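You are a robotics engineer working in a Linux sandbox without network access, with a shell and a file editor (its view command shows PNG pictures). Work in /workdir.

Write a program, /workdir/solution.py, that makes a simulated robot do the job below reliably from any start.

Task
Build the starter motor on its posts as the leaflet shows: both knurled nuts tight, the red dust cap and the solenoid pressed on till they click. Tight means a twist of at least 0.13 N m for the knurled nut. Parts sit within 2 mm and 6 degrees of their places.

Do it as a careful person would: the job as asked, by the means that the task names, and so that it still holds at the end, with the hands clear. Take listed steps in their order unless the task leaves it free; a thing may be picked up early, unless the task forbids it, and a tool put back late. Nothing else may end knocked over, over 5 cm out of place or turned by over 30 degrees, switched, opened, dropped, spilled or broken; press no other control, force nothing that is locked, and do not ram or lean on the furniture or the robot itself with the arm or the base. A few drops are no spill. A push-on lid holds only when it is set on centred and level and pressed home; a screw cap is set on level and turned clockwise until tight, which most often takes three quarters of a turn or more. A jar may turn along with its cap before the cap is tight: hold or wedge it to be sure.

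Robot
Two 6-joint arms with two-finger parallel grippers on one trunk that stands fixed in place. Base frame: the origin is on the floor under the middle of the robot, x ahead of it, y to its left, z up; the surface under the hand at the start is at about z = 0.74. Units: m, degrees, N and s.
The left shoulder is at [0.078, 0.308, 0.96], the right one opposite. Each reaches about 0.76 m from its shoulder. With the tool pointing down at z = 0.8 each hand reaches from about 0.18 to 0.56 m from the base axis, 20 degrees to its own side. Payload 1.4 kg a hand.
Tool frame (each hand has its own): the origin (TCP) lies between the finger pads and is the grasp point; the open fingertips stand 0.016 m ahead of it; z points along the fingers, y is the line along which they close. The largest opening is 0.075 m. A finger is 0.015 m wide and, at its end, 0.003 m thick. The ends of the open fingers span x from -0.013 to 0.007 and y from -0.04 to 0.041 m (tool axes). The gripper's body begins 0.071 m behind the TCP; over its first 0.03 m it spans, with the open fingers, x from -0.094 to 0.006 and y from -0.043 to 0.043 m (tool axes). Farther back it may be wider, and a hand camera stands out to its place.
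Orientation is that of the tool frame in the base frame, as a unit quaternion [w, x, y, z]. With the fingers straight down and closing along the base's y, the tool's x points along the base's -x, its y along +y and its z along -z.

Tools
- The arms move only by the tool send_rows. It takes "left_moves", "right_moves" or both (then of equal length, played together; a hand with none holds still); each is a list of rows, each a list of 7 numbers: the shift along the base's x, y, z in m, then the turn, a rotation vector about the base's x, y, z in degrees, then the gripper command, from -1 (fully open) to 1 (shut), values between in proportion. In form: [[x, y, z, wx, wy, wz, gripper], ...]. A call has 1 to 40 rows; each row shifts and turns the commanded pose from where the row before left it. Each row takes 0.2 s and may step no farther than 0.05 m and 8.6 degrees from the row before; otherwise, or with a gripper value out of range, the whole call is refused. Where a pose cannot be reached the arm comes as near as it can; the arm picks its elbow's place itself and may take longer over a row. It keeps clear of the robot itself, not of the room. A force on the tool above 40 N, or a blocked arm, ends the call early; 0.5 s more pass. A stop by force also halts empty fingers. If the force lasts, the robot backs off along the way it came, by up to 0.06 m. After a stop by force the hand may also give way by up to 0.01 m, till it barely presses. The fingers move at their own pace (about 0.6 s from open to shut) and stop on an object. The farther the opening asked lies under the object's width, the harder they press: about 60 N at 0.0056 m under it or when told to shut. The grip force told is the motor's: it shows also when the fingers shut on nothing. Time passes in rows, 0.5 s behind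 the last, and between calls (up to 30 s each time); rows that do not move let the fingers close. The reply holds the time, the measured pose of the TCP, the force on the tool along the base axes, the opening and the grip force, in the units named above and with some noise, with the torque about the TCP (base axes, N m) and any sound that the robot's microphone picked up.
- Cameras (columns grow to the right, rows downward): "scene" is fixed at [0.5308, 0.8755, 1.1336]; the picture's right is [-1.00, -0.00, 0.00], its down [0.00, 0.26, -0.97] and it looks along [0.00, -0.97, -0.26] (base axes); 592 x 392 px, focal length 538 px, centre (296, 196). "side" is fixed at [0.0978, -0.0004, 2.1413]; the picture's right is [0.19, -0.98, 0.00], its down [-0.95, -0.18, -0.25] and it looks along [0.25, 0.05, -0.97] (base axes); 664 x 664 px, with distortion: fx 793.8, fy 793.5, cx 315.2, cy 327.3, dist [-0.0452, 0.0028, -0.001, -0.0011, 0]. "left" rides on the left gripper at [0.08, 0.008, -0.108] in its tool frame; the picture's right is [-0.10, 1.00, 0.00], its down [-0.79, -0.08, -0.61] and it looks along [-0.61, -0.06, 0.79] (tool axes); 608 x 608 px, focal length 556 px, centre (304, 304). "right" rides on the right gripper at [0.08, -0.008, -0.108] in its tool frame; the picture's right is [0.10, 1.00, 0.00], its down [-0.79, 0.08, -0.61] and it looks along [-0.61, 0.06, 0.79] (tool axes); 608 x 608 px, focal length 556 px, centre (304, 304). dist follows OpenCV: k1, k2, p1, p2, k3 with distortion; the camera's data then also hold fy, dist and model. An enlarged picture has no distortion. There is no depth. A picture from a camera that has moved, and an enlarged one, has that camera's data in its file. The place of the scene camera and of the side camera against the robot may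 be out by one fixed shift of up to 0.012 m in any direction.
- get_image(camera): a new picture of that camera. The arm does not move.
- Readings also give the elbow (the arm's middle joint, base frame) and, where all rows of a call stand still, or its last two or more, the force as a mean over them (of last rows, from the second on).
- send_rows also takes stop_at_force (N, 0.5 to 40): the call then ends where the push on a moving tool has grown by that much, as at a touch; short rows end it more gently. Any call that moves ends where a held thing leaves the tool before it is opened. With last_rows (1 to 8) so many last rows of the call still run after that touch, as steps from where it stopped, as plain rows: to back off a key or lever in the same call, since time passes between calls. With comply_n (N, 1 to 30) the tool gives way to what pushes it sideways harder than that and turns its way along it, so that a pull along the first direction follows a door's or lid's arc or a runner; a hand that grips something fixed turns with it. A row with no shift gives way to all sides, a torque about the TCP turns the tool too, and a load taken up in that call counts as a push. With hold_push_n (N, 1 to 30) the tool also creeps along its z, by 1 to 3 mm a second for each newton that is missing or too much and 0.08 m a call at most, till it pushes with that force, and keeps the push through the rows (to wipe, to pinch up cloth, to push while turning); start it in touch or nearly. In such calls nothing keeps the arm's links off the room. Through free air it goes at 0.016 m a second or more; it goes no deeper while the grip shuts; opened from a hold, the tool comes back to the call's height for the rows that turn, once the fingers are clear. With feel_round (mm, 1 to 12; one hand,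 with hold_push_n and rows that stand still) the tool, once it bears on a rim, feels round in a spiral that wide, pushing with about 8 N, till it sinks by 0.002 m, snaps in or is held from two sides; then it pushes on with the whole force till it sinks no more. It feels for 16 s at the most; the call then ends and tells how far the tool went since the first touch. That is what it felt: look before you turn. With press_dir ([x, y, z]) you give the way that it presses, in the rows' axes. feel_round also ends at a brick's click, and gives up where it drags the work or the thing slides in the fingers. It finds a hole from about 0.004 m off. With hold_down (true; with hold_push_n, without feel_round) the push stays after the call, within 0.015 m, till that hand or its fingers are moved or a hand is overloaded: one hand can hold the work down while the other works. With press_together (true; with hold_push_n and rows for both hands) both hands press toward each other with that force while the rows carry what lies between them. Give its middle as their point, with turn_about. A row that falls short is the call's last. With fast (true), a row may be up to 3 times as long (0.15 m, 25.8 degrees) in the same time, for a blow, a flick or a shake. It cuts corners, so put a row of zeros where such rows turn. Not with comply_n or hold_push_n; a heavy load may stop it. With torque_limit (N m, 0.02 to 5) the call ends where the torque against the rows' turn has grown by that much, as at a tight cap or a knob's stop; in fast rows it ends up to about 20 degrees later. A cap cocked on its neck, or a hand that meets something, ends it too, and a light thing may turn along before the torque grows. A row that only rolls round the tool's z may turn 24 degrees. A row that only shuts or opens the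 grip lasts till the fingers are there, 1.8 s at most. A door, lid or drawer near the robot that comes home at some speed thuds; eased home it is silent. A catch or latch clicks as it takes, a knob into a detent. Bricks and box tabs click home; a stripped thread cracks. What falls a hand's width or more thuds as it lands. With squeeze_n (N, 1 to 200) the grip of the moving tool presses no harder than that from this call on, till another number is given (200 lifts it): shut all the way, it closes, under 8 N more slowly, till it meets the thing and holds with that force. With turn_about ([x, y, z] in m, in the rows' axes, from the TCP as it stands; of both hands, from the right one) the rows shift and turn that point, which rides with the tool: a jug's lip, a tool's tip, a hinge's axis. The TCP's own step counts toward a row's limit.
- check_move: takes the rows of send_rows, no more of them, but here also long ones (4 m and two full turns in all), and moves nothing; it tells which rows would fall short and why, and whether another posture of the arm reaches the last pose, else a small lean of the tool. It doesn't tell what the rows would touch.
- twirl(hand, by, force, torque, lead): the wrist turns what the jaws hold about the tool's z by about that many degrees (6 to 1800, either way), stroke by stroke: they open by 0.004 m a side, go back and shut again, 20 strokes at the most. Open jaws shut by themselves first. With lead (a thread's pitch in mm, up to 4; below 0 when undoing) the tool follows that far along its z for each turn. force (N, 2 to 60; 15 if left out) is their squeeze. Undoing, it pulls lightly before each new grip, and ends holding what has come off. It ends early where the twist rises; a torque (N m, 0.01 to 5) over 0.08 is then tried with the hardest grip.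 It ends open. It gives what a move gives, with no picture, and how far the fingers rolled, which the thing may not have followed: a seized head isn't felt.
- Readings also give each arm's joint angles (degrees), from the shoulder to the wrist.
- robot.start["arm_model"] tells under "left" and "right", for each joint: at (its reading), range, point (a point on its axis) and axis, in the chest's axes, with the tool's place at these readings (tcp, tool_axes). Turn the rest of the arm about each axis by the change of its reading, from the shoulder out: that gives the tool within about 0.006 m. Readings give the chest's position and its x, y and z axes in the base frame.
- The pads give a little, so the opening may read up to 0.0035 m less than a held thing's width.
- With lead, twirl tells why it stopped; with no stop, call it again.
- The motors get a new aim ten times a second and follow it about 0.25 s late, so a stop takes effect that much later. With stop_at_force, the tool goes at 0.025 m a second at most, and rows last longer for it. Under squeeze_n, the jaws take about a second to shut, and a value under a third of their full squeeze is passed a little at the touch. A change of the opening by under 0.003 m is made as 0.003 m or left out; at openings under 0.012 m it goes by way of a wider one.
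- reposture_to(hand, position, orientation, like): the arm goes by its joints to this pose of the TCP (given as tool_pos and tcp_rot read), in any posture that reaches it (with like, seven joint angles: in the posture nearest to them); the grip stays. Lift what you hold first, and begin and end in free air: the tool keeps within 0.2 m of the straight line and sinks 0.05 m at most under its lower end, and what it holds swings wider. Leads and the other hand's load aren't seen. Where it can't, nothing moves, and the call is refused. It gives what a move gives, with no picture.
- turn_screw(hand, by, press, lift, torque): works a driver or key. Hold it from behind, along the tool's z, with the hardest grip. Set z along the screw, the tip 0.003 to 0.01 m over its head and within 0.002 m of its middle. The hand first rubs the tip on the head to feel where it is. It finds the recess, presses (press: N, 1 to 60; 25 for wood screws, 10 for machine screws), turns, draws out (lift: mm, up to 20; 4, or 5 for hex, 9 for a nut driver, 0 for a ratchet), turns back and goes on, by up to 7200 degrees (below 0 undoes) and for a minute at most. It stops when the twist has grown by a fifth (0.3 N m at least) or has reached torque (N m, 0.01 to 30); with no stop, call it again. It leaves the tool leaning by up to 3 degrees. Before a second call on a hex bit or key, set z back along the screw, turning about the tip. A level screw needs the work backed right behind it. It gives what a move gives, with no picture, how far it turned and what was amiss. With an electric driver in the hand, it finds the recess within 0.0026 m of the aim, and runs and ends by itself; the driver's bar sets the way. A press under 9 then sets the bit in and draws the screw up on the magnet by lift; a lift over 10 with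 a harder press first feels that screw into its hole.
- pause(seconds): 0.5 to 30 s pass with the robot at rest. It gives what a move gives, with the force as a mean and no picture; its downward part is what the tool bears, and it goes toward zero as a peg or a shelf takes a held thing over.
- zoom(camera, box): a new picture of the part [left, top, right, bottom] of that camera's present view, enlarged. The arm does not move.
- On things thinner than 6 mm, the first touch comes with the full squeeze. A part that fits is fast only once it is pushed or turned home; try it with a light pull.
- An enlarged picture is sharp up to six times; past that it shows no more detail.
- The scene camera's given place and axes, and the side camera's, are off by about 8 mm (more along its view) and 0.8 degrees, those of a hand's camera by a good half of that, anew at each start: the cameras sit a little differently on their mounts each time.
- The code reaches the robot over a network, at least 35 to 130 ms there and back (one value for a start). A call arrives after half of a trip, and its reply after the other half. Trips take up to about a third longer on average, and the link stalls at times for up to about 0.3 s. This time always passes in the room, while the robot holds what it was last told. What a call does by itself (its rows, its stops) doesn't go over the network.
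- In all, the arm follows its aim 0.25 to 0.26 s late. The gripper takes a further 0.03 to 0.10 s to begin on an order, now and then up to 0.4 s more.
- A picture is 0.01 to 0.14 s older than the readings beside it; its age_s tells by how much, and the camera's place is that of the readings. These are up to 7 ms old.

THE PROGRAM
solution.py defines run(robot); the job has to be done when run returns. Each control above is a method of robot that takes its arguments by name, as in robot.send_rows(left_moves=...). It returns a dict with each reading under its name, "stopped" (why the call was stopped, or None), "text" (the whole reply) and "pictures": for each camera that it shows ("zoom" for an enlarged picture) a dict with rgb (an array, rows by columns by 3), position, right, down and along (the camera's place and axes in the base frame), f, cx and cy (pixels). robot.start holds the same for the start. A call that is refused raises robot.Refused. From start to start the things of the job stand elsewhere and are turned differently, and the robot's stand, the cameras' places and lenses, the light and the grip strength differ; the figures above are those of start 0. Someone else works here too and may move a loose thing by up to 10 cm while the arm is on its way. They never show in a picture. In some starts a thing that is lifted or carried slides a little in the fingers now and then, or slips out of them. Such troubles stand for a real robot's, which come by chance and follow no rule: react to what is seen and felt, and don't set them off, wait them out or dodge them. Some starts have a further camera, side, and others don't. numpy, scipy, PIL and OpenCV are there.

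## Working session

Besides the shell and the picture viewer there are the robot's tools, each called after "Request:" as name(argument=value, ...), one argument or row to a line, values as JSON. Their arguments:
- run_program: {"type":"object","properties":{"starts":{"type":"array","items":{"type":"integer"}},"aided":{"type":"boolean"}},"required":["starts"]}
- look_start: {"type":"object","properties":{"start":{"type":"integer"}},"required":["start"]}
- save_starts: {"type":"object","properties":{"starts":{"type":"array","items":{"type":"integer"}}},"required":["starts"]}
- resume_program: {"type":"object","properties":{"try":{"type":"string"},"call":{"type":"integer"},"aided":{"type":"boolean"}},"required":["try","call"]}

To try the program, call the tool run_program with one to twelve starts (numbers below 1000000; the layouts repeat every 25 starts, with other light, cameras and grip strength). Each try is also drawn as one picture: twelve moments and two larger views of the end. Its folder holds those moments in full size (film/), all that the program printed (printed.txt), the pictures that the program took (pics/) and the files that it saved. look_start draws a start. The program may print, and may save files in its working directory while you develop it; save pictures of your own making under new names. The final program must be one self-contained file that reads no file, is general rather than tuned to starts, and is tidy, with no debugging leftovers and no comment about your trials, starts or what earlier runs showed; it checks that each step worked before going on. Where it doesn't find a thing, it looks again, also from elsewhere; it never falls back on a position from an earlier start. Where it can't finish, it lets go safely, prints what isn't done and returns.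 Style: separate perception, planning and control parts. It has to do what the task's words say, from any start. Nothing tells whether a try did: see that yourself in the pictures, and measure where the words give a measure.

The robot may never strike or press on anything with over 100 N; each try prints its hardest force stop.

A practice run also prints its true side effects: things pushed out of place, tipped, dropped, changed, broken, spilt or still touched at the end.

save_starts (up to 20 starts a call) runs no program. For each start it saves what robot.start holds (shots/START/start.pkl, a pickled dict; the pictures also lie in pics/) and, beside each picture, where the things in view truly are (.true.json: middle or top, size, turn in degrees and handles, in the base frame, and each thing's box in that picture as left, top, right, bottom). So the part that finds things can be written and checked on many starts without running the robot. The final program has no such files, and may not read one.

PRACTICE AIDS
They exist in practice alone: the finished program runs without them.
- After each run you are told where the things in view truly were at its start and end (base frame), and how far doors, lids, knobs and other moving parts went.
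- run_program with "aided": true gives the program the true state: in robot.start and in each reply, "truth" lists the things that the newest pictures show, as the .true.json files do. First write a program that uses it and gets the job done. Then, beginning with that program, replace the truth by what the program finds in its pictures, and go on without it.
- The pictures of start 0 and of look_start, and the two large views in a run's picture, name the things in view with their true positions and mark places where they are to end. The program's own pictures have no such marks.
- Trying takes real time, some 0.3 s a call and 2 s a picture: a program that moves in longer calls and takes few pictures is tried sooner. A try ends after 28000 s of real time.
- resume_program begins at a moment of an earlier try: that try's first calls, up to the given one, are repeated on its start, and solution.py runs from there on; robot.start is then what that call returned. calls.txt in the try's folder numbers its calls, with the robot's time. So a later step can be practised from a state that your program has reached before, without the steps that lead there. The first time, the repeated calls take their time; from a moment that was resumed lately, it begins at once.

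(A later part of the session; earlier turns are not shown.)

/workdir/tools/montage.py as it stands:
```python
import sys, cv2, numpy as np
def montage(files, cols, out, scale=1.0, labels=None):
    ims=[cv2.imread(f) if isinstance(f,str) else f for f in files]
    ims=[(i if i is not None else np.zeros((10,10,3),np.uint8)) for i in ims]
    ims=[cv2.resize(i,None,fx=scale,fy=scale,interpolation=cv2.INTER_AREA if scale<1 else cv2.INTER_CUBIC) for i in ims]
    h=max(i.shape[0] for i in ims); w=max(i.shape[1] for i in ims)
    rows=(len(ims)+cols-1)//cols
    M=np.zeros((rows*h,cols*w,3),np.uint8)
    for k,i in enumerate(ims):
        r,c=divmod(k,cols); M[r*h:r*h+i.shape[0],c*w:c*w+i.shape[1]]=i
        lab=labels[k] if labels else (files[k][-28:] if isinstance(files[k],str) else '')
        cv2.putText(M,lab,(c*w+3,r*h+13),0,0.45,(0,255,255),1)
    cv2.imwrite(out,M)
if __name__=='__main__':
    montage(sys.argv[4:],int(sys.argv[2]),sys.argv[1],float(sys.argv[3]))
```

```bash
cd /workdir; cat src/o_insertion.py src/p_job.py dev/exp1.py
```

```text
from n_handling import *


class Insertion(Placing):
    """Takes a held part down onto its seat, watched by both hands' cameras. Heights are in mm above the board."""

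    def __init__(self, job, transfer):
        super().__init__(job, transfer)
        self.step = self.site.step
        self.gate = self.step.gates[0]
        self.last = self.step.seat[2] + self.give.lift / MM
        self.watchers, self.steady = [self.hand], False

    @property
    def seat(self):
        """The seat, right under the middle of the tight spot that is next."""
        drift = self.world.drift(self.step, self.gate.height + self.gate.lead)
        return shifted(self.world.bench @ seat_pose(self.step), drift * self.gate.on_base)

    def tool_at(self, height):
        return raised(self.tool_for(self.seat), EZ * (height - self.step.seat[2]) * MM)

    def offset(self, lead=0):
        """Where a point on the part's axis is: its miss across, and the height of the foot."""
        point = apply(inv(self.seat) @ self.tool @ self.load.T, EZ * lead * MM) / MM
        return point + EZ * (self.step.seat[2] - lead)

    @property
    def height(self):
        return self.offset()[2]

    def point(self, height):
        return self.seat[:3, 3] + EZ * (height - self.step.seat[2]) * MM

    def look(self, height):
        """Measures the part against the motor."""
        views, load = self.sight.motor_views(self.watchers, self.point(height)), self.load
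        fit = self.sight.measure_load(self.hand, views, self.steady)
        if self.step.base:
            self.sight.measure_built(self.world.built_part(self.step.base), views)
        note("load", views, [(load.kind.shape, fit.seen_at), (self.world.motor_shape(), [self.world.bench] * 2)], fit=fit,
             anchors=np.array([v.anchor_score for v in views]), moved=motion_between(self.tool @ load.T, fit.T, fit.T[:3, 3]))
        if not any(view.anchored for view in views):
            raise Stuck("the motor can't be made out")
        if fit.score > 0.35:
            load.T, load.score, self.steady = inv(self.tool) @ fit.T, fit.score, True

    def check_way(self):
        """Makes sure that the hand still has room on the way down, with the part lying in it as it does."""
        tools = np.array([self.tool_at(height) for height in np.linspace(self.gate.height + 3, self.last, 5)])
        width = self.load.width
        if self.site.others.clearance(tools, width, width, enough=MM).min() < -1.2 * MM or solve_joints(self.hand, tools)[1].min() < 1.5:
            raise Stuck(f"the {self.load.kind.name} has shifted in the hand")

    def align(self, above, aside):
        """Brings the part to a height over the next tight spot, so placed that the shoulder alone will swing it in."""
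        height, lead, play, _ = self.gate
        rig, hand, dropped = self.rig, self.hand, self.last > height + 1
        if self.height > above + 10:
            rig.go_straight(hand, self.tool_at(above + 5), 0.008, rest=2, free=True)
        across = max((0.45 if dropped else 0.55) * play, 0.35)
        tolerances = across, across, min(above - height - 1, 1.6), 2.0, 2.0, 1.5 if self.step.kind.period else 10
        for attempt in range(4 if dropped else 3):
            self.look(height + lead)
            self.check_way()
            sink = jacobian(hand, rig.joints(hand), self.point(height + lead))[:3, 1]
            goal = raised(self.tool_at(above), (sink / sink[2] * [1, 1, 0] * (above - height) * (not dropped) + aside) * MM)
            point = apply(self.load.T, EZ * lead * MM)
            note("miss", miss=rig.miss(hand, goal, point, tolerances) * in_metres(tolerances), foot=self.offset(lead))
            if rig.is_within(hand, goal, point, np.multiply(tolerances, 1.25 + 0.15 * attempt)):
                break
            rig.settle(hand, goal, point, tolerances, 7 if dropped else 5)

    def swing_down(self, depth, strain=0.7):
        """Lowers the part with the shoulder alone, until it is at a depth or bears on something."""
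        rig, arm = self.rig, self.arm
        for _ in range(5):
            sink = jacobian(self.hand, rig.joints(self.hand), self.point(self.height))[2, 1]
            if self.height < depth + 1 or (arm.way[1] > 0 and arm.strain[1] > strain):
                break
            rig.step_joints(self.hand, SHOULDER_JOINT * min(self.height - depth, 6) * MM / -sink, rest=1)
            note("swing", foot=self.offset(), strain=arm.strain)
        return self.height < depth + 1.4

    def wiggle(self, push, radius):
        """Bears down lightly and circles about the seat's axis."""
        self.arm.push, centre = push, self.tool_at(self.height)
        circle = [raised(centre, heading(a) * radius * MM * min(a / 270, 1, (900 - a) / 180)) for a in range(45, 901, 45)]
        self.rig.follow(self.hand, circle, rest=1)
        self.arm.push = 0.0
        note("wiggle", foot=self.offset(), strain=self.arm.strain)

    def enter(self, gate, depth):
        """Takes the part through a tight spot, feeling round for it where it does not go in at once."""
        self.gate = gate
        above = max(np.clip(self.height, gate.height + 2, gate.height + 3), self.last)
        for attempt, aside in enumerate((0 * EX, 0 * EX, EY, -EY, -EX, EX)):
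            self.align(above, aside * gate.play)
            if self.last > gate.height + 1 or self.goes_in(depth, attempt):
                return
            self.rig.go_straight(self.hand, self.tool_at(above + 1), 0.004, rest=1)
            self.steady = False
        raise Stuck(f"the {self.load.kind.name} does not go in")

    def goes_in(self, depth, attempt):
        if not self.swing_down(depth):
            self.wiggle(min(1.5 + attempt, 4), min(2 + 0.7 * attempt, 4))
        return self.height < depth + 1.4

    def lower(self):
        """Lets the part down where it is guided."""
        if self.last >= self.step.gates[-1].height - 2.5:
            return
        enough = self.last + (2.5 if self.give.lift else 1.0)
        if self.height > enough + 3:
            self.rig.go_straight(self.hand, self.tool_at(self.last), 0.005, rest=1)
            note("down", foot=self.offset(), strain=self.arm.strain)
        for push in (1.5, 3):
            if self.height > enough and not self.swing_down(enough - 1.5):
                self.wiggle(push, 1.5)
        if self.height > max(self.last, self.step.seat[2] + self.step.slide) + 3.5:
            raise Stuck(f"the {self.load.kind.name} does not go down")

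    def approach(self):
        hand, kind, first = self.hand, self.step.kind, self.gate.height
        hover, lowest = self.tool_at(first + 12), self.tool_at(self.last)
        sweep = np.array([raised(hover, self.give.carry), hover, lowest, raised(lowest, self.give.way)])
        self.mover.go_to(hand, sweep[0])
        self.mover.make_room(hand, sweep[:2])
        self.arm.exit = [tool[:3, 3] for tool in sweep[1::-1]]
        self.rig.go_straight(hand, hover, 0.012, rest=2, free=True)
        points = [heading(a) * kind.shape.girth + EZ * z for a in range(0, 360, 45) for z in (0.003, kind.height / 2)]
        self.watchers = self.mover.watch(hand, self.point(first + 3) + np.array(points), self.tool_at(first + 3), sweep)

    def run(self):
        """Returns views of the seat after the hand has left it."""
        step = self.step
        self.approach()
        for gate, floor in zip(step.gates, [gate.height + 2 for gate in step.gates[1:]] + [self.last]):
            if self.height > gate.height - 1 and self.last < gate.height + 4:
                self.enter(gate, max(gate.height - 3.5, floor, self.last))
        self.lower()
        self.release(self.give.opening, self.give.way)
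        return self.sight.motor_views(self.watchers, self.point(step.seat[2] + step.kind.height / MM))


class PlanetInsertion(Insertion):
    """A planet is taken down until it has caught its pin, or as far as the ring's rim lets the fingers go."""

    def __init__(self, job, transfer):
        super().__init__(job, transfer)
        self.rim, self.pin = (gate.height for gate in self.step.gates)
        self.last = self.pin - 2

    def check_way(self):
        if self.fingertips() < 0 or gap(self.tool_at(self.last), raised(self.planned, EZ * (self.last - self.step.seat[2]) * MM))[1] > 14:
            raise Stuck("the planet gear has shifted in the hand")

    def fingertips(self):
        return apply(inv(self.load.T), gripper_points(np.array([self.arm.width]))[0])[:, 2].min() / MM

    def goes_in(self, depth, attempt):
        if self.swing_down(depth, strain=0.45):
            return True
        note("tips", tips=self.fingertips())
        if self.gate.height > self.pin or self.rim - self.fingertips() < self.pin - 1.2:
            return False
        self.look(self.pin)
        return math.hypot(*self.offset()[:2]) < 0.55 + 0.1 * attempt


class PressFit(Insertion):
    """A part that is pressed on till it clicks."""

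    def goes_in(self, depth, attempt):
        if not self.swing_down(depth):
            self.wiggle(2 + attempt / 2, 2)
        return self.height < max(self.gate.height - 1.5, depth + 1.4)

    def lower(self):
        rig, hand, arm, seat = self.rig, self.hand, self.arm, self.step.seat[2]
        rig.heard = ""
        if self.height > seat + 10:
            rig.go_straight(hand, self.tool_at(seat + 6), 0.005, rest=1)
            note("down", foot=self.offset(), strain=arm.strain)
        self.swing_down(seat)
        if self.height > seat + 5:
            self.wiggle(3, 1.5)
        for push in range(3, 37, 3):
            before = self.offset()
            if "snap" in rig.heard:
                break
            if push == 18:
                rig.play({hand: [arm.aim]}, squeeze_n=max(self.load.kind.squeeze, 40))
            arm.push = push
            rig.play({hand: [arm.aim]}, pace=0.2, rest=1)
            note("press", push=push, foot=self.offset(), strain=arm.strain, F=rig.reply[hand + "_wrist_force"], heard=rig.heard)
            if np.linalg.norm(self.offset() - before) > 9 or math.hypot(*self.offset()[:2]) > 4 + 0.15 * push:
                break
        arm.push = 0.0
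        rig.play({hand: [arm.aim]}, pace=0.3, rest=1)
        if "snap" not in rig.heard:
            self.look(seat + 5)
            if self.height > seat + 0.7:
                raise Stuck(f"the {self.load.kind.name} has not clicked")


class NutInsertion(Insertion):
    """A nut is set on the end of its stud, where the thread begins."""

    THREAD = 164.5

    def goes_in(self, depth, attempt):
        if not self.swing_down(self.THREAD):
            self.wiggle(min(1.5 + attempt, 4), min(1.5 + 0.7 * attempt, 4))
        return self.height < self.THREAD + 2

    def lower(self):
        pass


INSERTIONS = {PLANET: PlanetInsertion, CAP: PressFit, SOLENOID: PressFit, NUT: NutInsertion}


class Tightening(Skill):
    """Turns a nut down its stud, in strokes about the stud's axis."""

    PITCH = 1.0

    def __init__(self, job, step, nut, hand, stroke, entry):
        super().__init__(job, hand)
        self.seat, self.nut, self.stroke, self.entry = job.world.seat(step), nut, stroke, entry
        self.watchers = [hand]

    def thread_left(self):
        """How far (mm) the nut is above its seat."""
        self.world.built.remove(self.nut)
        try:
            views = self.sight.motor_views(self.watchers, apply(self.world.bench, self.nut.middle))
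            fit = self.sight.measure_nut(self.nut, views)
        finally:
            self.world.built.append(self.nut)
        note("nut", views, [(NUT.shape, fit.seen_at)], fit=fit, moved=motion_between(self.seat, fit.T, self.seat[:3, 3]), anchors=[v.anchor_score for v in views])
        if fit.score > 0.45:
            self.nut.T = inv(self.world.bench) @ shifted(self.seat, EZ * (fit.T[2, 3] - self.seat[2, 3]))
        return ((self.world.bench @ self.nut.T)[2, 3] - self.seat[2, 3]) / MM

    def twist(self):
        """The torque about the nut's axis that the strain of the joints stands for."""
        rates = jacobian(self.hand, self.arm.q, self.tool[:3, 3]).T * 180 / math.pi / (0.2 * STIFFNESS[:, None])
        prior = np.diag(np.array([3, 3, 3, 0.05, 0.05, 1.0]) ** -2)
        return -np.linalg.solve(rates.T @ rates + prior, rates.T @ self.arm.strain / 0.2)[5]

    def swing(self, first, last, **options):
        step = 1 if last > first else -1
        rows = [*range(first, last, 4 * step)[1:], last]
        self.rig.follow(self.hand, self.stroke[rows], pace=3.0, fast=True, rest=1, **options)
from o_insertion import *


def blue_board(view):
    """The middle of the board as a fixed camera shows it."""
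    xs, ys = np.meshgrid(np.arange(0.1, 0.8, 0.004), np.arange(-0.45, 0.5, 0.004), indexing="ij")
    pixels = view.project(np.dstack([xs, ys, 0 * xs + 0.752])).astype(np.float32)
    top = cv2.remap(view.rgb, pixels[..., 0], pixels[..., 1], cv2.INTER_LINEAR).astype(float) + 10
    blue = ((top[..., 2] / top[..., 0] > 1.25) & (top[..., 1] > 55)).astype(np.float32)
    cover = cv2.GaussianBlur(cv2.blur(blue, (137, 75), borderType=cv2.BORDER_CONSTANT), (0, 0), 3)
    k = np.unravel_index(cover.argmax(), cover.shape)
    return np.array([xs[k], ys[k], 0.752])


def housing_from_afar(view, near):
    starts = []
    for yaw in range(0, 360, 10):
        T = pose(turn(EZ, yaw), near)
        merit, shift = slide_search(HOUSING, T, view, 70, grain=1.5, most=200)
        starts.append((merit, slid(T, view, shift, apply(T, HOUSING.middle))))
    starts.sort(key=lambda start: -start[0])
    return max((fit_pose(HOUSING, T, [view], stiffness(40, (1, 1, 8)), slack=5) for _, T in starts[:4]),
               key=lambda fit: fit.score)


class Job:
    def __init__(self, robot):
        self.robot = robot
        self.calibration = Calibration(robot.start)
        self.world = World(self.calibration.bench())
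        self.rig = Rig(robot, self.calibration)
        self.sight = Sight(robot, self.rig, self.calibration, self.world)
        self.mover = Mover(self.rig, self.calibration, self.world)

    def calibrate(self):
        scene = view_of(self.robot.start["pictures"]["scene"])
        board = blue_board(scene)
        self.calibration.guess_bench(housing_from_afar(scene, board).T)
        self.world.bench, self.world.board = self.calibration.bench(), board[:2]
        self.world.fixtures = [(Shape([box(-300, 450, -500, 500, 100, 130, "black")]), self.world.bench)]
        for hand in HANDS:
            self.sight.learn_fingers(hand, self.robot.start["pictures"][hand])
        reach = 80
        for hand in HANDS:
            self.mover.park(other(hand))
            for azimuth, elevation in ((-10, 55), (-60, 70), (-35, 40)):
                wanted = heading(azimuth * SIDE[hand]) * math.cos(math.radians(elevation)) - EZ * math.sin(math.radians(elevation))
                self.mover.look_from(hand, apply(self.world.bench, [[0, -0.015, 0.07]]), (0.3, 0.34),
                                     lambda lines: np.linalg.norm(lines - wanted * 0.3, axis=1) * 15)
                view = self.sight.picture(hand)
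                if self.sight.learn_housing(view, reach):
                    reach = 30
                self.sight.learn_fingers(hand, dict(rgb=view.rgb, f=view.f, cx=view.centre[0], cy=view.centre[1]))
                self.world.bench = self.calibration.bench()
        self.world.fixtures = []

    def holder(self):
        return next((hand for hand in HANDS if self.rig.arms[hand].load), None)

    def advance(self, step, direct):
        """Takes a part one move nearer to its seat. Returns views of the seat if that move has put it there."""
        hand = self.holder()
        if hand:
            sources = [InHand(hand, self.rig.arms[hand].load)]
        else:
            sources = [Site(self.world, thing, thing.T) for thing in self.world.loose if thing.kind is step.kind]
        transfer, cost = min((next_transfer(self.world, source, step, direct) for source in sources), key=lambda plan: plan[1])
        if transfer is None:
            raise Stuck(f"there is no way to grip the {step.kind.name}")
        note("==", kind=step.kind.name, hand=transfer.hand, cost=round(cost, 1), tilt=transfer.target.grips.tilt[transfer.give.index], lift=transfer.give.lift, direct=bool(transfer.target.step))
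        if not hand:
            Picking(self, transfer).run()
        if transfer.target.step is None:
            return SettingDown(self, transfer).run()
        return INSERTIONS.get(step.kind, Insertion)(self, transfer).run()

    def check_seat(self, step, views):
        seat = self.world.seat(step)
        if step.kind is NUT:
            seat = shifted(seat, EZ * (NutInsertion.THREAD - step.seat[2]) * MM)
        fit = self.sight.measure_seated(step.kind, seat, views)
        note("after", views, [(step.kind.shape, fit.seen_at), (self.world.motor_shape(), [self.world.bench] * 2)], fit=fit,
             moved=motion_between(seat, fit.T, seat[:3, 3]), anchors=[v.anchor_score for v in views])
        T = fit.T if step.kind in LOOSELY_SEATED and fit.score > 0.45 else seat
        self.world.built.append(Thing(step.kind, inv(self.world.bench) @ T))
        return True

    def build(self, step):
        failures = 0
        for _ in range(8):
            try:
                views = self.advance(step, direct=failures < 2 or not self.holder())
                if views and self.check_seat(step, views):
                    return
                failures = 0
            except Stuck as trouble:
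                note("TROUBLE", trouble=trouble)
                failures += bool(self.holder())
                if isinstance(trouble, (Dropped, Missing)):
                    raise
                for hand in HANDS:
                    self.mover.back_out(hand)
        raise Stuck(f"the {step.kind.name} could not be put in its place")
from devjob import *
def extra(r): return ' | '.join(l for l in r['text'].split('\n') if not l.startswith(('left','right','t:','chest')))[:300]
def tighten(job,step,strip=False):
    rig,world=job.rig,job.world; nut=world.built.pop(); axis=apply(world.bench,np.r_[step.seat[:2],0]*MM)
    hand,stroke,entry=best_stroke(world,axis,HANDS); world.built.append(nut)
    T=Tightening(job,step,nut,hand,stroke,entry); arm=T.arm; n=len(stroke)-1
    devlog('strokes',hand,round(angle_between(-EZ,stroke[0][:3,2])),5*n,entry)
    above=raised(stroke[entry],EZ*NUT_HEADROOM)
    job.mover.make_room(hand,stroke[::6]); job.mover.go_to(hand,above,NUT_OPENING)
    pts=axis+np.array([heading(a)*.01+EZ*z for a in range(0,360,45) for z in (.161,.17)])
    T.watchers=job.mover.watch(hand,pts,stroke[0],np.r_[stroke[::6],stroke[-1:],above[None]])
    left=T.thread_left()
    rig.go_straight(hand,stroke[entry],.012,rest=2,free=True)
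    if entry: T.swing(entry,0,free=True)
    def say(tag,i,**k): note(tag,**k,w=arm.width,twist=round(T.twist(),3),s6=round(arm.strain[5],2),miss=motion_between(T.tool,stroke[i],axis+EZ*.167),T=rig.reply[hand+'_torque'],t=extra(rig.reply))
    for k in range(22):
        rig.shut(hand,10); T.swing(0,n); say('stroke',n,k=k)
        rig.let_go(hand,NUT_OPENING); T.swing(n,0,free=True)
        left-=5*n/360
        if k%3==2 or left<.6:
            left=T.thread_left()
            if left<.25: break
    for sq in (10,20,30,45,60) if strip else (10,20):
        rig.shut(hand,sq); say('shut',0)
        for i in (1,2,4,8,14)+((24,) if sq==10 else ()):
            rig.follow(hand,stroke[i:i+1],rest=1); say('tighten',i,sq=sq,i_=i)
        rig.let_go(hand,NUT_OPENING); T.swing(i,0,free=True); T.thread_left()
    if entry: T.swing(0,entry)
    rig.go_straight(hand,above,.012)
def build(self,step):
    Job.build(self,step)
    if step.kind is NUT: tighten(self,step,step.seat[0]<0)
DevJob.build=build
def patch(job):
    for t in job.world.loose:
        if t.kind is SPRING: t.T=shifted(t.T,EZ*.0007)
        if t.kind is SOLENOID: t.T=pickle.load(open('/workdir/runs/035_start87/n/509.pkl','rb'))['shapes'][0][0]
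    job.world.built[-1].T=seat_pose(STEPS[12])
```

```bash
cd /workdir; cat src/j_arms.py dev/devjob.py
```

```text
from f_calibration import *
from i_routes import *

FRICTION = np.array([0.16, 0.48, 0.36, 0.25, 0.28, 0.22])
STIFFNESS = np.radians([75, 70, 75, 10.5, 10.5, 10.5])
STEP_SCATTER = np.array([0.16, 0.10, 0.11, 0.10, 0.09, 0.08])
BLOCKING_STRAIN = np.array([1.3, 1.8, 2.0, 4.0, 3.5, 3.0])
JOINT_SETS = np.array(list(itertools.product((False, True), repeat=6))[1:])
SHOULDER_JOINT = np.eye(6)[1]


class Stuck(Exception):
    """Something that was tried did not work out."""


class Dropped(Stuck):
    """A part has left the hand."""

    def __init__(self, kind, where):
        super().__init__(f"the {kind.name} has left the hand")
        self.kind, self.where = kind, where


def grip_value(opening):
    return float(np.clip(1 - 2 * opening / FULL_OPENING, -1, 1))


class Arm:
    """One arm: what it was told, what it reads, and what it holds.

    Each joint trails its aim by a bias and by its friction, on the side given by way. The orders sent lie beyond
    the aims by what the joints give under a force: the load's weight, less any push. lash tells on which side of its
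    play the first joint lies. fix takes the calibrated tool pose to the true one as last seen near here. exit lists
    the points through which the tool gets back into free air."""

    def __init__(self, hand, reply):
        self.hand, self.grip, self.load = hand, -1.0, None
        self.q = joint_reading(reply, hand)
        self.aim, self.told, self.way = self.q.copy(), self.q.copy(), np.zeros(6)
        self.bias, self.friction = np.zeros(6), FRICTION.copy()
        self.lash, self.fix, self.push, self.astray, self.exit = 0.0, np.eye(4), 0.0, False, []
        self.read(reply)

    def read(self, reply, passing=()):
        q = joint_reading(reply, self.hand)
        first = [self.q[0], *(p[0] for p in passing if abs(p[0] - q[0]) > 0.8), q[0]]
        for change in np.diff(first):
            self.lash = float(np.clip(self.lash + change * (abs(change) > 0.04) / USUAL_PLAY, -1, 1))
        self.q, self.width = q, reply[self.hand + "_width"]

    def hold(self, load):
        self.load, self.push, self.bias = load, 0.0, self.bias * (self.weight < 0.3)

    @property
    def weight(self):
        return self.load.kind.grams * 9.81e-3 if self.load else 0.0

    @property
    def posture(self):
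        return Posture(self.hand, self.q, self.lash)

    @property
    def strain(self):
        """By how many degrees each joint is held back from its aim, beyond what is usual."""
        return self.aim - self.q - self.bias - self.way * self.friction

    @property
    def blocked(self):
        return bool((np.abs(self.strain) > BLOCKING_STRAIN).any())

    def learn_trail(self, before):
        """Learns from how the joints have come to rest after a move through free air."""
        surprise = np.clip(self.strain, -0.8, 0.8) * (np.abs(self.q - before) > 0.15)
        self.bias = np.clip(self.bias + 0.3 * surprise, -1.5, 1.5)
        self.friction = np.clip(self.friction + 0.17 * surprise * self.way, 0.5 * FRICTION, 2.2 * FRICTION)

    def give(self, q, force):
        """By how many degrees the joints give way to a force on the middle of what the hand holds."""
        point = apply(arm_chain(self.hand, q)[0], self.load.middle if self.load else EZ * 0.012)
        return np.degrees(force @ jacobian(self.hand, q, point)[:3]) / STIFFNESS

    def order_for(self, aim):
        return aim + self.give(aim, EZ * (self.weight - self.push))

    def slack_aim(self):
        """An aim that urges the joints on less, so that a jolt leaves the arm where it is."""
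        way, self.way = self.way, np.zeros(6)
        return self.aim - way * 0.7 * FRICTION

    def aims_along(self, joints):
        """Aims that take the joints through some angles. Joints that needn't move keep their aims."""
        aim, anchor, aims = self.aim.copy(), self.q.copy(), []
        for q in joints:
            moved = np.abs(q - anchor) > 0.1
            self.way[moved], anchor[moved] = np.sign(q - anchor)[moved], q[moved]
            aim[moved] = (q + self.bias + self.way * self.friction)[moved]
            aims.append(aim.copy())
        return aims

    def aim_after(self, step):
        """The aim for a small step of some joints. A joint that goes on the same way is always urged further."""
        way = np.sign(step)
        change = self.q + step + self.bias + way * self.friction - self.aim
        change = way * np.maximum(way * change, np.maximum(0.6 * np.abs(step), 0.12))
        self.way = np.where(step != 0, way, self.way)
        return self.aim + change


class Rig:
    """Moves the arms, in true coordinates."""

    def __init__(self, robot, calibration):
        self.robot, self.calibration, self.reply = robot, calibration, robot.start
        self.arms, self.heard = {hand: Arm(hand, robot.start) for hand in HANDS}, ""

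    def tool(self, hand):
        arm = self.arms[hand]
        return arm.fix @ self.calibration.tool(arm.posture)

    def joints(self, hand):
        return self.arms[hand].q + self.calibration.offsets(hand)

    def bodies(self, hand):
        """A hand as shapes, with what it holds."""
        arm, tool = self.arms[hand], self.tool(hand)
        held = [(arm.load.kind.shape, tool @ arm.load.T)] if arm.load else []
        return gripper_bodies(tool, arm.width) + held

    def take_reply(self, reply, aims=None):
        self.reply = reply
        for hand, arm in self.arms.items():
            arm.read(reply, (aims or {}).get(hand, ()))

    def rebase(self, hand):
        arm = self.arms[hand]
        arm.told, arm.way, arm.push, arm.astray = arm.q.copy(), np.zeros(6), 0.0, True
        arm.aim = arm.q - arm.give(arm.q, EZ * arm.weight)

    def resync(self, hand):
        """Gives an arm in free air its order anew, whole, after a move that fell short left that order in doubt."""
        arm = self.arms[hand]
        arm.aim, arm.way = arm.q.copy(), np.zeros(6)
        order = arm.order_for(arm.aim)
        tool = arm_chain(hand, order)[0]
        try:
            self.take_reply(self.robot.reposture_to(hand=hand, position=tool[:3, 3].tolist(), like=np.insert(order, 2, 0).tolist(),
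                                                    orientation=np.roll(Rotation.from_matrix(tool[:3, :3]).as_quat(), 1).tolist()))
            arm.told, arm.bias, arm.astray = order, np.zeros(6), False
        except self.robot.Refused:
            arm.aim = arm.told - arm.give(arm.q, EZ * arm.weight)

    def play(self, aims, pace=1.0, rest=0, free=False, grip=None, **options):
        """Takes the arms through their lists of aims together.

        rest is the number of still rows after the move, and grip their grip; free says that nothing is touched."""
        before = {hand: self.arms[hand].q for hand in aims}
        rows = {}
        for hand, corners in aims.items():
            arm = self.arms[hand]
            tools, orders = [arm_chain(hand, arm.told)[0]], [arm.order_for(aim) for aim in corners]
            for a, b in zip([arm.told, *orders], orders):
                tools += joint_steps(hand, a, b, 0.048 * pace, 8.4 * pace)[1]
            rows[hand] = [[*(b[:3, 3] - a[:3, 3]).tolist(), *np.degrees(rotvec(b[:3, :3] @ a[:3, :3].T)).tolist(), arm.grip]
                          for a, b in zip(tools, tools[1:])]
            arm.aim, arm.told = corners[-1], orders[-1]
        count = max(map(len, rows.values())) + rest
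        for hand in rows:
            self.arms[hand].grip = self.arms[hand].grip if grip is None else grip
            rows[hand] += [[0.0] * 6 + [self.arms[hand].grip]] * (count - len(rows[hand]))
        for first in range(0, count, 40):
            reply = self.robot.send_rows(**{hand + "_moves": rows[hand][first:first + 40] for hand in rows}, **options)
            trouble = reply["stopped"] or ("out of reach" in reply["text"] and "a pose was out of reach")
            self.heard += reply.get("heard") or ""
            self.take_reply(reply, aims if trouble or first + 40 >= count else None)
            for hand, arm in self.arms.items():
                lost = arm.load if arm.load and arm.width < max(0.35 * arm.load.width, arm.load.width - 9 * MM) else None
                if lost or (hand in aims and arm.load and "left the tool" in str(trouble)):
                    lost, arm.load = arm.load, None
                    self.rebase(hand)
                    raise Dropped(lost.kind, apply(self.tool(hand), lost.middle))
            if trouble:
                for hand in aims:
                    self.rebase(hand)
                note("stopped", text=[line for line in reply["text"].split("\n") if "stopped" in line or "out of reach" in line])
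                raise Stuck("a move was cut short")
        for hand in aims if free else ():
            if not self.arms[hand].blocked:
                self.arms[hand].learn_trail(before[hand])

    def travel(self, paths, pace=1.0):
        """Follows paths of true joint angles through free air."""
        for hand in paths:
            self.arms[hand].fix, self.arms[hand].exit = np.eye(4), []
            if self.arms[hand].astray:
                self.resync(hand)
        self.play({hand: self.arms[hand].aims_along(np.array(path) - self.calibration.offsets(hand))
                   for hand, path in paths.items()}, pace, rest=2, free=True)

    def motor_angles(self, hand, tools):
        """The readings at which the tool is at some true poses."""
        arm = self.arms[hand]
        joints = solve_joints(hand, inv(arm.fix) @ np.array(tools))[0]
        lash = np.clip(arm.lash + (joints[-1, 0] - self.joints(hand)[0]) / USUAL_PLAY, -1, 1)
        return np.clip(joints - self.calibration.offsets(hand, lash), JOINT_LOW - 1, JOINT_HIGH + 1)

    def follow(self, hand, tools, **options):
        self.play({hand: self.arms[hand].aims_along(self.motor_angles(hand, tools))}, **options)

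    def go_straight(self, hand, goal, stride=0.02, **options):
        """Moves the tool along a line, by a stride a row."""
        start = self.tool(hand)
        distance, angle = gap(start, goal)
        shares = np.linspace(0, 1, int(max(distance / stride, angle / 6)) + 2)[1:]
        self.follow(hand, [blend(start, goal, s) for s in shares], **options)

    def step_joints(self, hand, step, **options):
        self.play({hand: [self.arms[hand].aim_after(step)]}, **options)

    def miss(self, hand, goal, point, tolerances):
        """How far a point of the tool is from where a goal pose has it, and the tool's turn, in tolerances."""
        tool = self.tool(hand)
        return motion_between(tool, goal, apply(tool, point)) / in_metres(tolerances)

    def is_within(self, hand, goal, point, tolerances):
        x, y, z, *turns = self.miss(hand, goal, point, tolerances)
        return max(math.hypot(x, y), abs(z), np.linalg.norm(turns)) < 1

    def settle(self, hand, goal, point, tolerances, tries=5):
        """Brings the tool to a pose within tolerances (mm and degrees, base axes), moving as few joints as it can."""
        for _ in range(tries):
            if self.is_within(hand, goal, point, tolerances):
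                return True
            arm = self.arms[hand]
            rates = jacobian(hand, self.joints(hand), apply(self.calibration.tool(arm.posture), point))
            step = surest_step(rates / in_metres(tolerances)[:, None], self.miss(hand, goal, point, tolerances), arm.way)
            self.step_joints(hand, step, rest=1 + int(np.abs(step).max() > 0.6), free=True)
            if arm.blocked:
                note("blocked", strain=arm.strain)
                raise Stuck("the hand has met something")
        return self.is_within(hand, goal, point, tolerances)

    def set_opening(self, hand, opening):
        self.arms[hand].grip = grip_value(opening)
        self.play({hand: [self.arms[hand].aim]})

    def let_go(self, hand, opening):
        arm = self.arms[hand]
        arm.hold(None)
        arm.grip = grip_value(opening)
        self.play({hand: [arm.slack_aim()]}, rest=1)

    def shut(self, hand, squeeze):
        self.play({hand: [self.arms[hand].slack_aim()]}, rest=1, grip=1.0, squeeze_n=squeeze)


def in_metres(tolerances):
    return np.r_[np.array(tolerances[:3]) * MM, np.radians(tolerances[3:])]


def surest_step(rates, miss, way):
    """The step of the joints that is likeliest to end near the goal, given how each joint that moves will scatter."""
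    options = []
    for joints in JOINT_SETS:
        used, step = rates[:, joints], np.zeros(6)
        step[joints] = np.linalg.solve(used.T @ used + 0.3 * np.eye(joints.sum()), used.T @ miss)
        scatter = rates * joints * (STEP_SCATTER + 0.04 * (step * way <= 0) + 0.04 * np.abs(step))
        spread, left = scatter @ scatter.T + 0.25 * np.eye(6), miss - rates @ step
        if np.abs(step[joints]).min() > 0.06 or joints.all():
            options.append((left @ np.linalg.solve(spread, left) + np.linalg.slogdet(spread)[1], step))
    return min(options, key=lambda option: option[0])[1]
"""The job with notes and overlay pictures, for practice runs."""
import sys,os,time,pickle,traceback
for p in ('src','dev','tools'): sys.path.insert(0,'/workdir/'+p)
from p_job import *
import devnote
from montage import montage
np.set_printoptions(precision=2,suppress=True,linewidth=200)
LOG=open('notes.txt','w')
def devlog(*w): print(*w,file=LOG,flush=True)
def draw(v,items,occ):
    im=(255*(v.rgb[:,:,::-1]/255.)**.75).astype(np.uint8).copy()
    for (sh,T),col in zip(items,((0,255,0),(255,0,255),(0,255,255))):
        P=seen_edges(sh,T,v,occ+[b for b in items if b[0] is not sh],most=1500)[0]
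        for u in v.project(apply(T,P)): cv2.circle(im,(int((u[0]-.5)*16),int((u[1]-.5)*16)),10,col,-1,cv2.LINE_AA,4)
    return im
class DevJob(Job):
    count=0
    def __init__(self,robot):
        super().__init__(robot); devnote.HOOK[0]=self.note
    def note(self,tag,views=(),shapes=(),**kw):
        self.count+=1; out=[]
        for k,x in kw.items():
            if k=='fit': out.append('score %s n %s'%(x.scores,x.counts.astype(int)))
            elif k in('moved','miss','sd'): out.append('%s %s'%(k,np.r_[x[:3]/MM,np.degrees(x[3:])]))
            else: out.append('%s %s'%(k,x))
        devlog('%3d %.1f'%(self.count,self.rig.reply['t']),tag,*out)
        if views:
            os.makedirs('n',exist_ok=True)
            ims=[draw(v,[(sh,Ts[i]) for sh,Ts in shapes],[]) for i,v in enumerate(views)]
            cv2.imwrite('n/%03d_%s.jpg'%(self.count,tag.replace(' ','_')),np.hstack(ims),[1,88])
            dump(self,'n/%03d.pkl'%self.count,views=list(views),shapes=[Ts for _,Ts in shapes])
BYNAME={k.name:k for k in KINDS}; BYNAME['starter armature']=ARMATURE
def from_truth(job,truth):
    for t in truth:
        k=BYNAME.get(t['name'])
        if k is None: continue
        R=turn(EZ,t['yaw']+(90 if k in(BRACKET,CARRIER) else 45 if k is BRUSH_PLATE else 0)); job.world.loose.append(Thing(k,pose(R,np.array(t['centre'])-R@k.shape.middle)))
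    if True:
        w=job.world; w.fixtures=[(k.shape,w.bench@pose(None,p)) for k,p in zip(HOLDERS,((.1305,-.0802,0),(.122,.1188,0)))]
        w.loose+=[Thing(CAP,pose(None,(.279,.04,.7395))),Thing(SOLENOID,resting_pose(SOLENOID,np.array([.635,-.19,.7395]),'lying',180))]
import copyreg
def kind_named(n): return BYNAME[n]
copyreg.pickle(Kind,lambda k:(kind_named,(k.name,)))
def unpack_view(d,jpg):
    v=View.__new__(View); v.__dict__=d; v.rgb=cv2.imdecode(jpg,1); v._levels={}; v.hands=[]; return v
copyreg.pickle(View,lambda v:(unpack_view,({k:x for k,x in v.__dict__.items() if k not in('rgb','_levels','hands')},cv2.imencode('.jpg',np.ascontiguousarray(v.rgb),[1,96,cv2.IMWRITE_JPEG_SAMPLING_FACTOR,cv2.IMWRITE_JPEG_SAMPLING_FACTOR_444])[1])))
def dump(job,name,**more):
    w=job.world; sh=w._shape; w._shape=(-1,None)
    pickle.dump(dict(world=w,arms=job.rig.arms,cal=job.calibration.__dict__,lenses={h:View(np.zeros((608,608,3),np.uint8),v.f,v.centre,v.camera) for h,v in job.sight.lenses.items()},reply={k:v for k,v in job.rig.reply.items() if k!='pictures'},count=job.count,**more),open(name,'wb')); w._shape=sh
def restore(name,robot=None):
    d=pickle.load(open(name,'rb')); job=DevJob.__new__(DevJob); job.robot=robot; job.count=d['count']
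    job.calibration=Calibration.__new__(Calibration); job.calibration.__dict__=d['cal']
    job.rig=Rig.__new__(Rig); job.rig.__dict__.update(robot=robot,calibration=job.calibration,reply=d['reply'],arms=d['arms'],heard='')
    job.world=d['world']; job.sight=Sight.__new__(Sight); job.sight.__dict__.update(robot=robot,rig=job.rig,calibration=job.calibration,lenses=d['lenses'],world=job.world)
    job.mover=Mover(job.rig,job.calibration,job.world); devnote.HOOK[0]=job.note
    for sh,_ in job.world.fixtures: sh._patches=None
    for a in job.rig.arms.values(): a.__dict__.setdefault('exit',[])
    for v in d.get('views',()): v.hands=job.sight.hands(v.posture.hand)
    job.saved=d; return job
class Counting:
    """wraps the robot, counts calls"""
    def __init__(s,robot,n=0): s._r=robot; s.start=robot.start; s.Refused=robot.Refused; s.n=n; s.real=0; s.log=[]; s.job=None
    def __getattr__(s,k):
        f=getattr(s._r,k)
        def g(**kw):
            t=time.time(); r=f(**kw); s.n+=1; s.real+=time.time()-t; s.last=r
            s.log.append(dict(n=s.n,real=time.time()-t,call=k,kw=kw,reply={a:b for a,b in r.items() if a not in('pictures','truth')},postures=s.job and {h:a.posture for h,a in s.job.rig.arms.items()},aims=s.job and {h:(a.aim.copy(),a.way.copy()) for h,a in s.job.rig.arms.items()}))
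            return r
        return g
def drive(robot,state,first,last,patch=None):
    """state: None (from the start) or a run folder whose s{first}.pkl is restored"""
    t0=time.time(); robot=Counting(robot)
    if state: job=restore(f'/workdir/runs/{state}/s{first}.pkl',robot); robot.n=job.saved['call']
    else: job=DevJob(robot)
    robot.job=job
    if patch and state: patch(job)
    if state:
        job.rig.take_reply(robot.start)
        for h in HANDS: job.rig.resync(h)
    try:
        if not state: job.calibrate(); from_truth(job,robot.start['truth']); patch and patch(job)
        for i in range(first,last+1):
            dump(job,f's{i}.pkl',call=robot.n); devlog('STEP',i,'call',robot.n,'real %.0f in calls %.0f'%(time.time()-t0,robot.real))
            if i<last: job.build(STEPS[i])
    except Exception:
        devlog(traceback.format_exc()); dump(job,'crash.pkl',call=robot.n)
    pickle.dump(robot.log,open('log.pkl','wb'))
import glob,json
def views_of_run(run,cal):
    """all hand-camera pictures of a run (not resumed) with poses by a calibration"""
    d='/workdir/runs/'+run; L=pickle.load(open(d+'/log.pkl','rb')); files=[f for f in sorted(glob.glob(d+'/pics/*.png')) if '/000_' not in f]; out=[]; last=None
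    for e in L:
        if e['call'] in('get_image','zoom'):
            f=files.pop(0); j=json.load(open(f[:-4]+'.json')); h=e['kw']['camera']
            if h not in HANDS: continue
            p=e.get('postures',{}).get(h) or Posture(h,joint_reading(last,h),0)
            v=View(cv2.imread(f)[:,:,::-1].copy(),j['f'],(j['cx'],j['cy']),cal.camera(p)); v.posture=p; v.width=last[h+'_width']; v.file=f; out.append(v)
        elif 'left_width' in e['reply']: last=e['reply']
    return out
```

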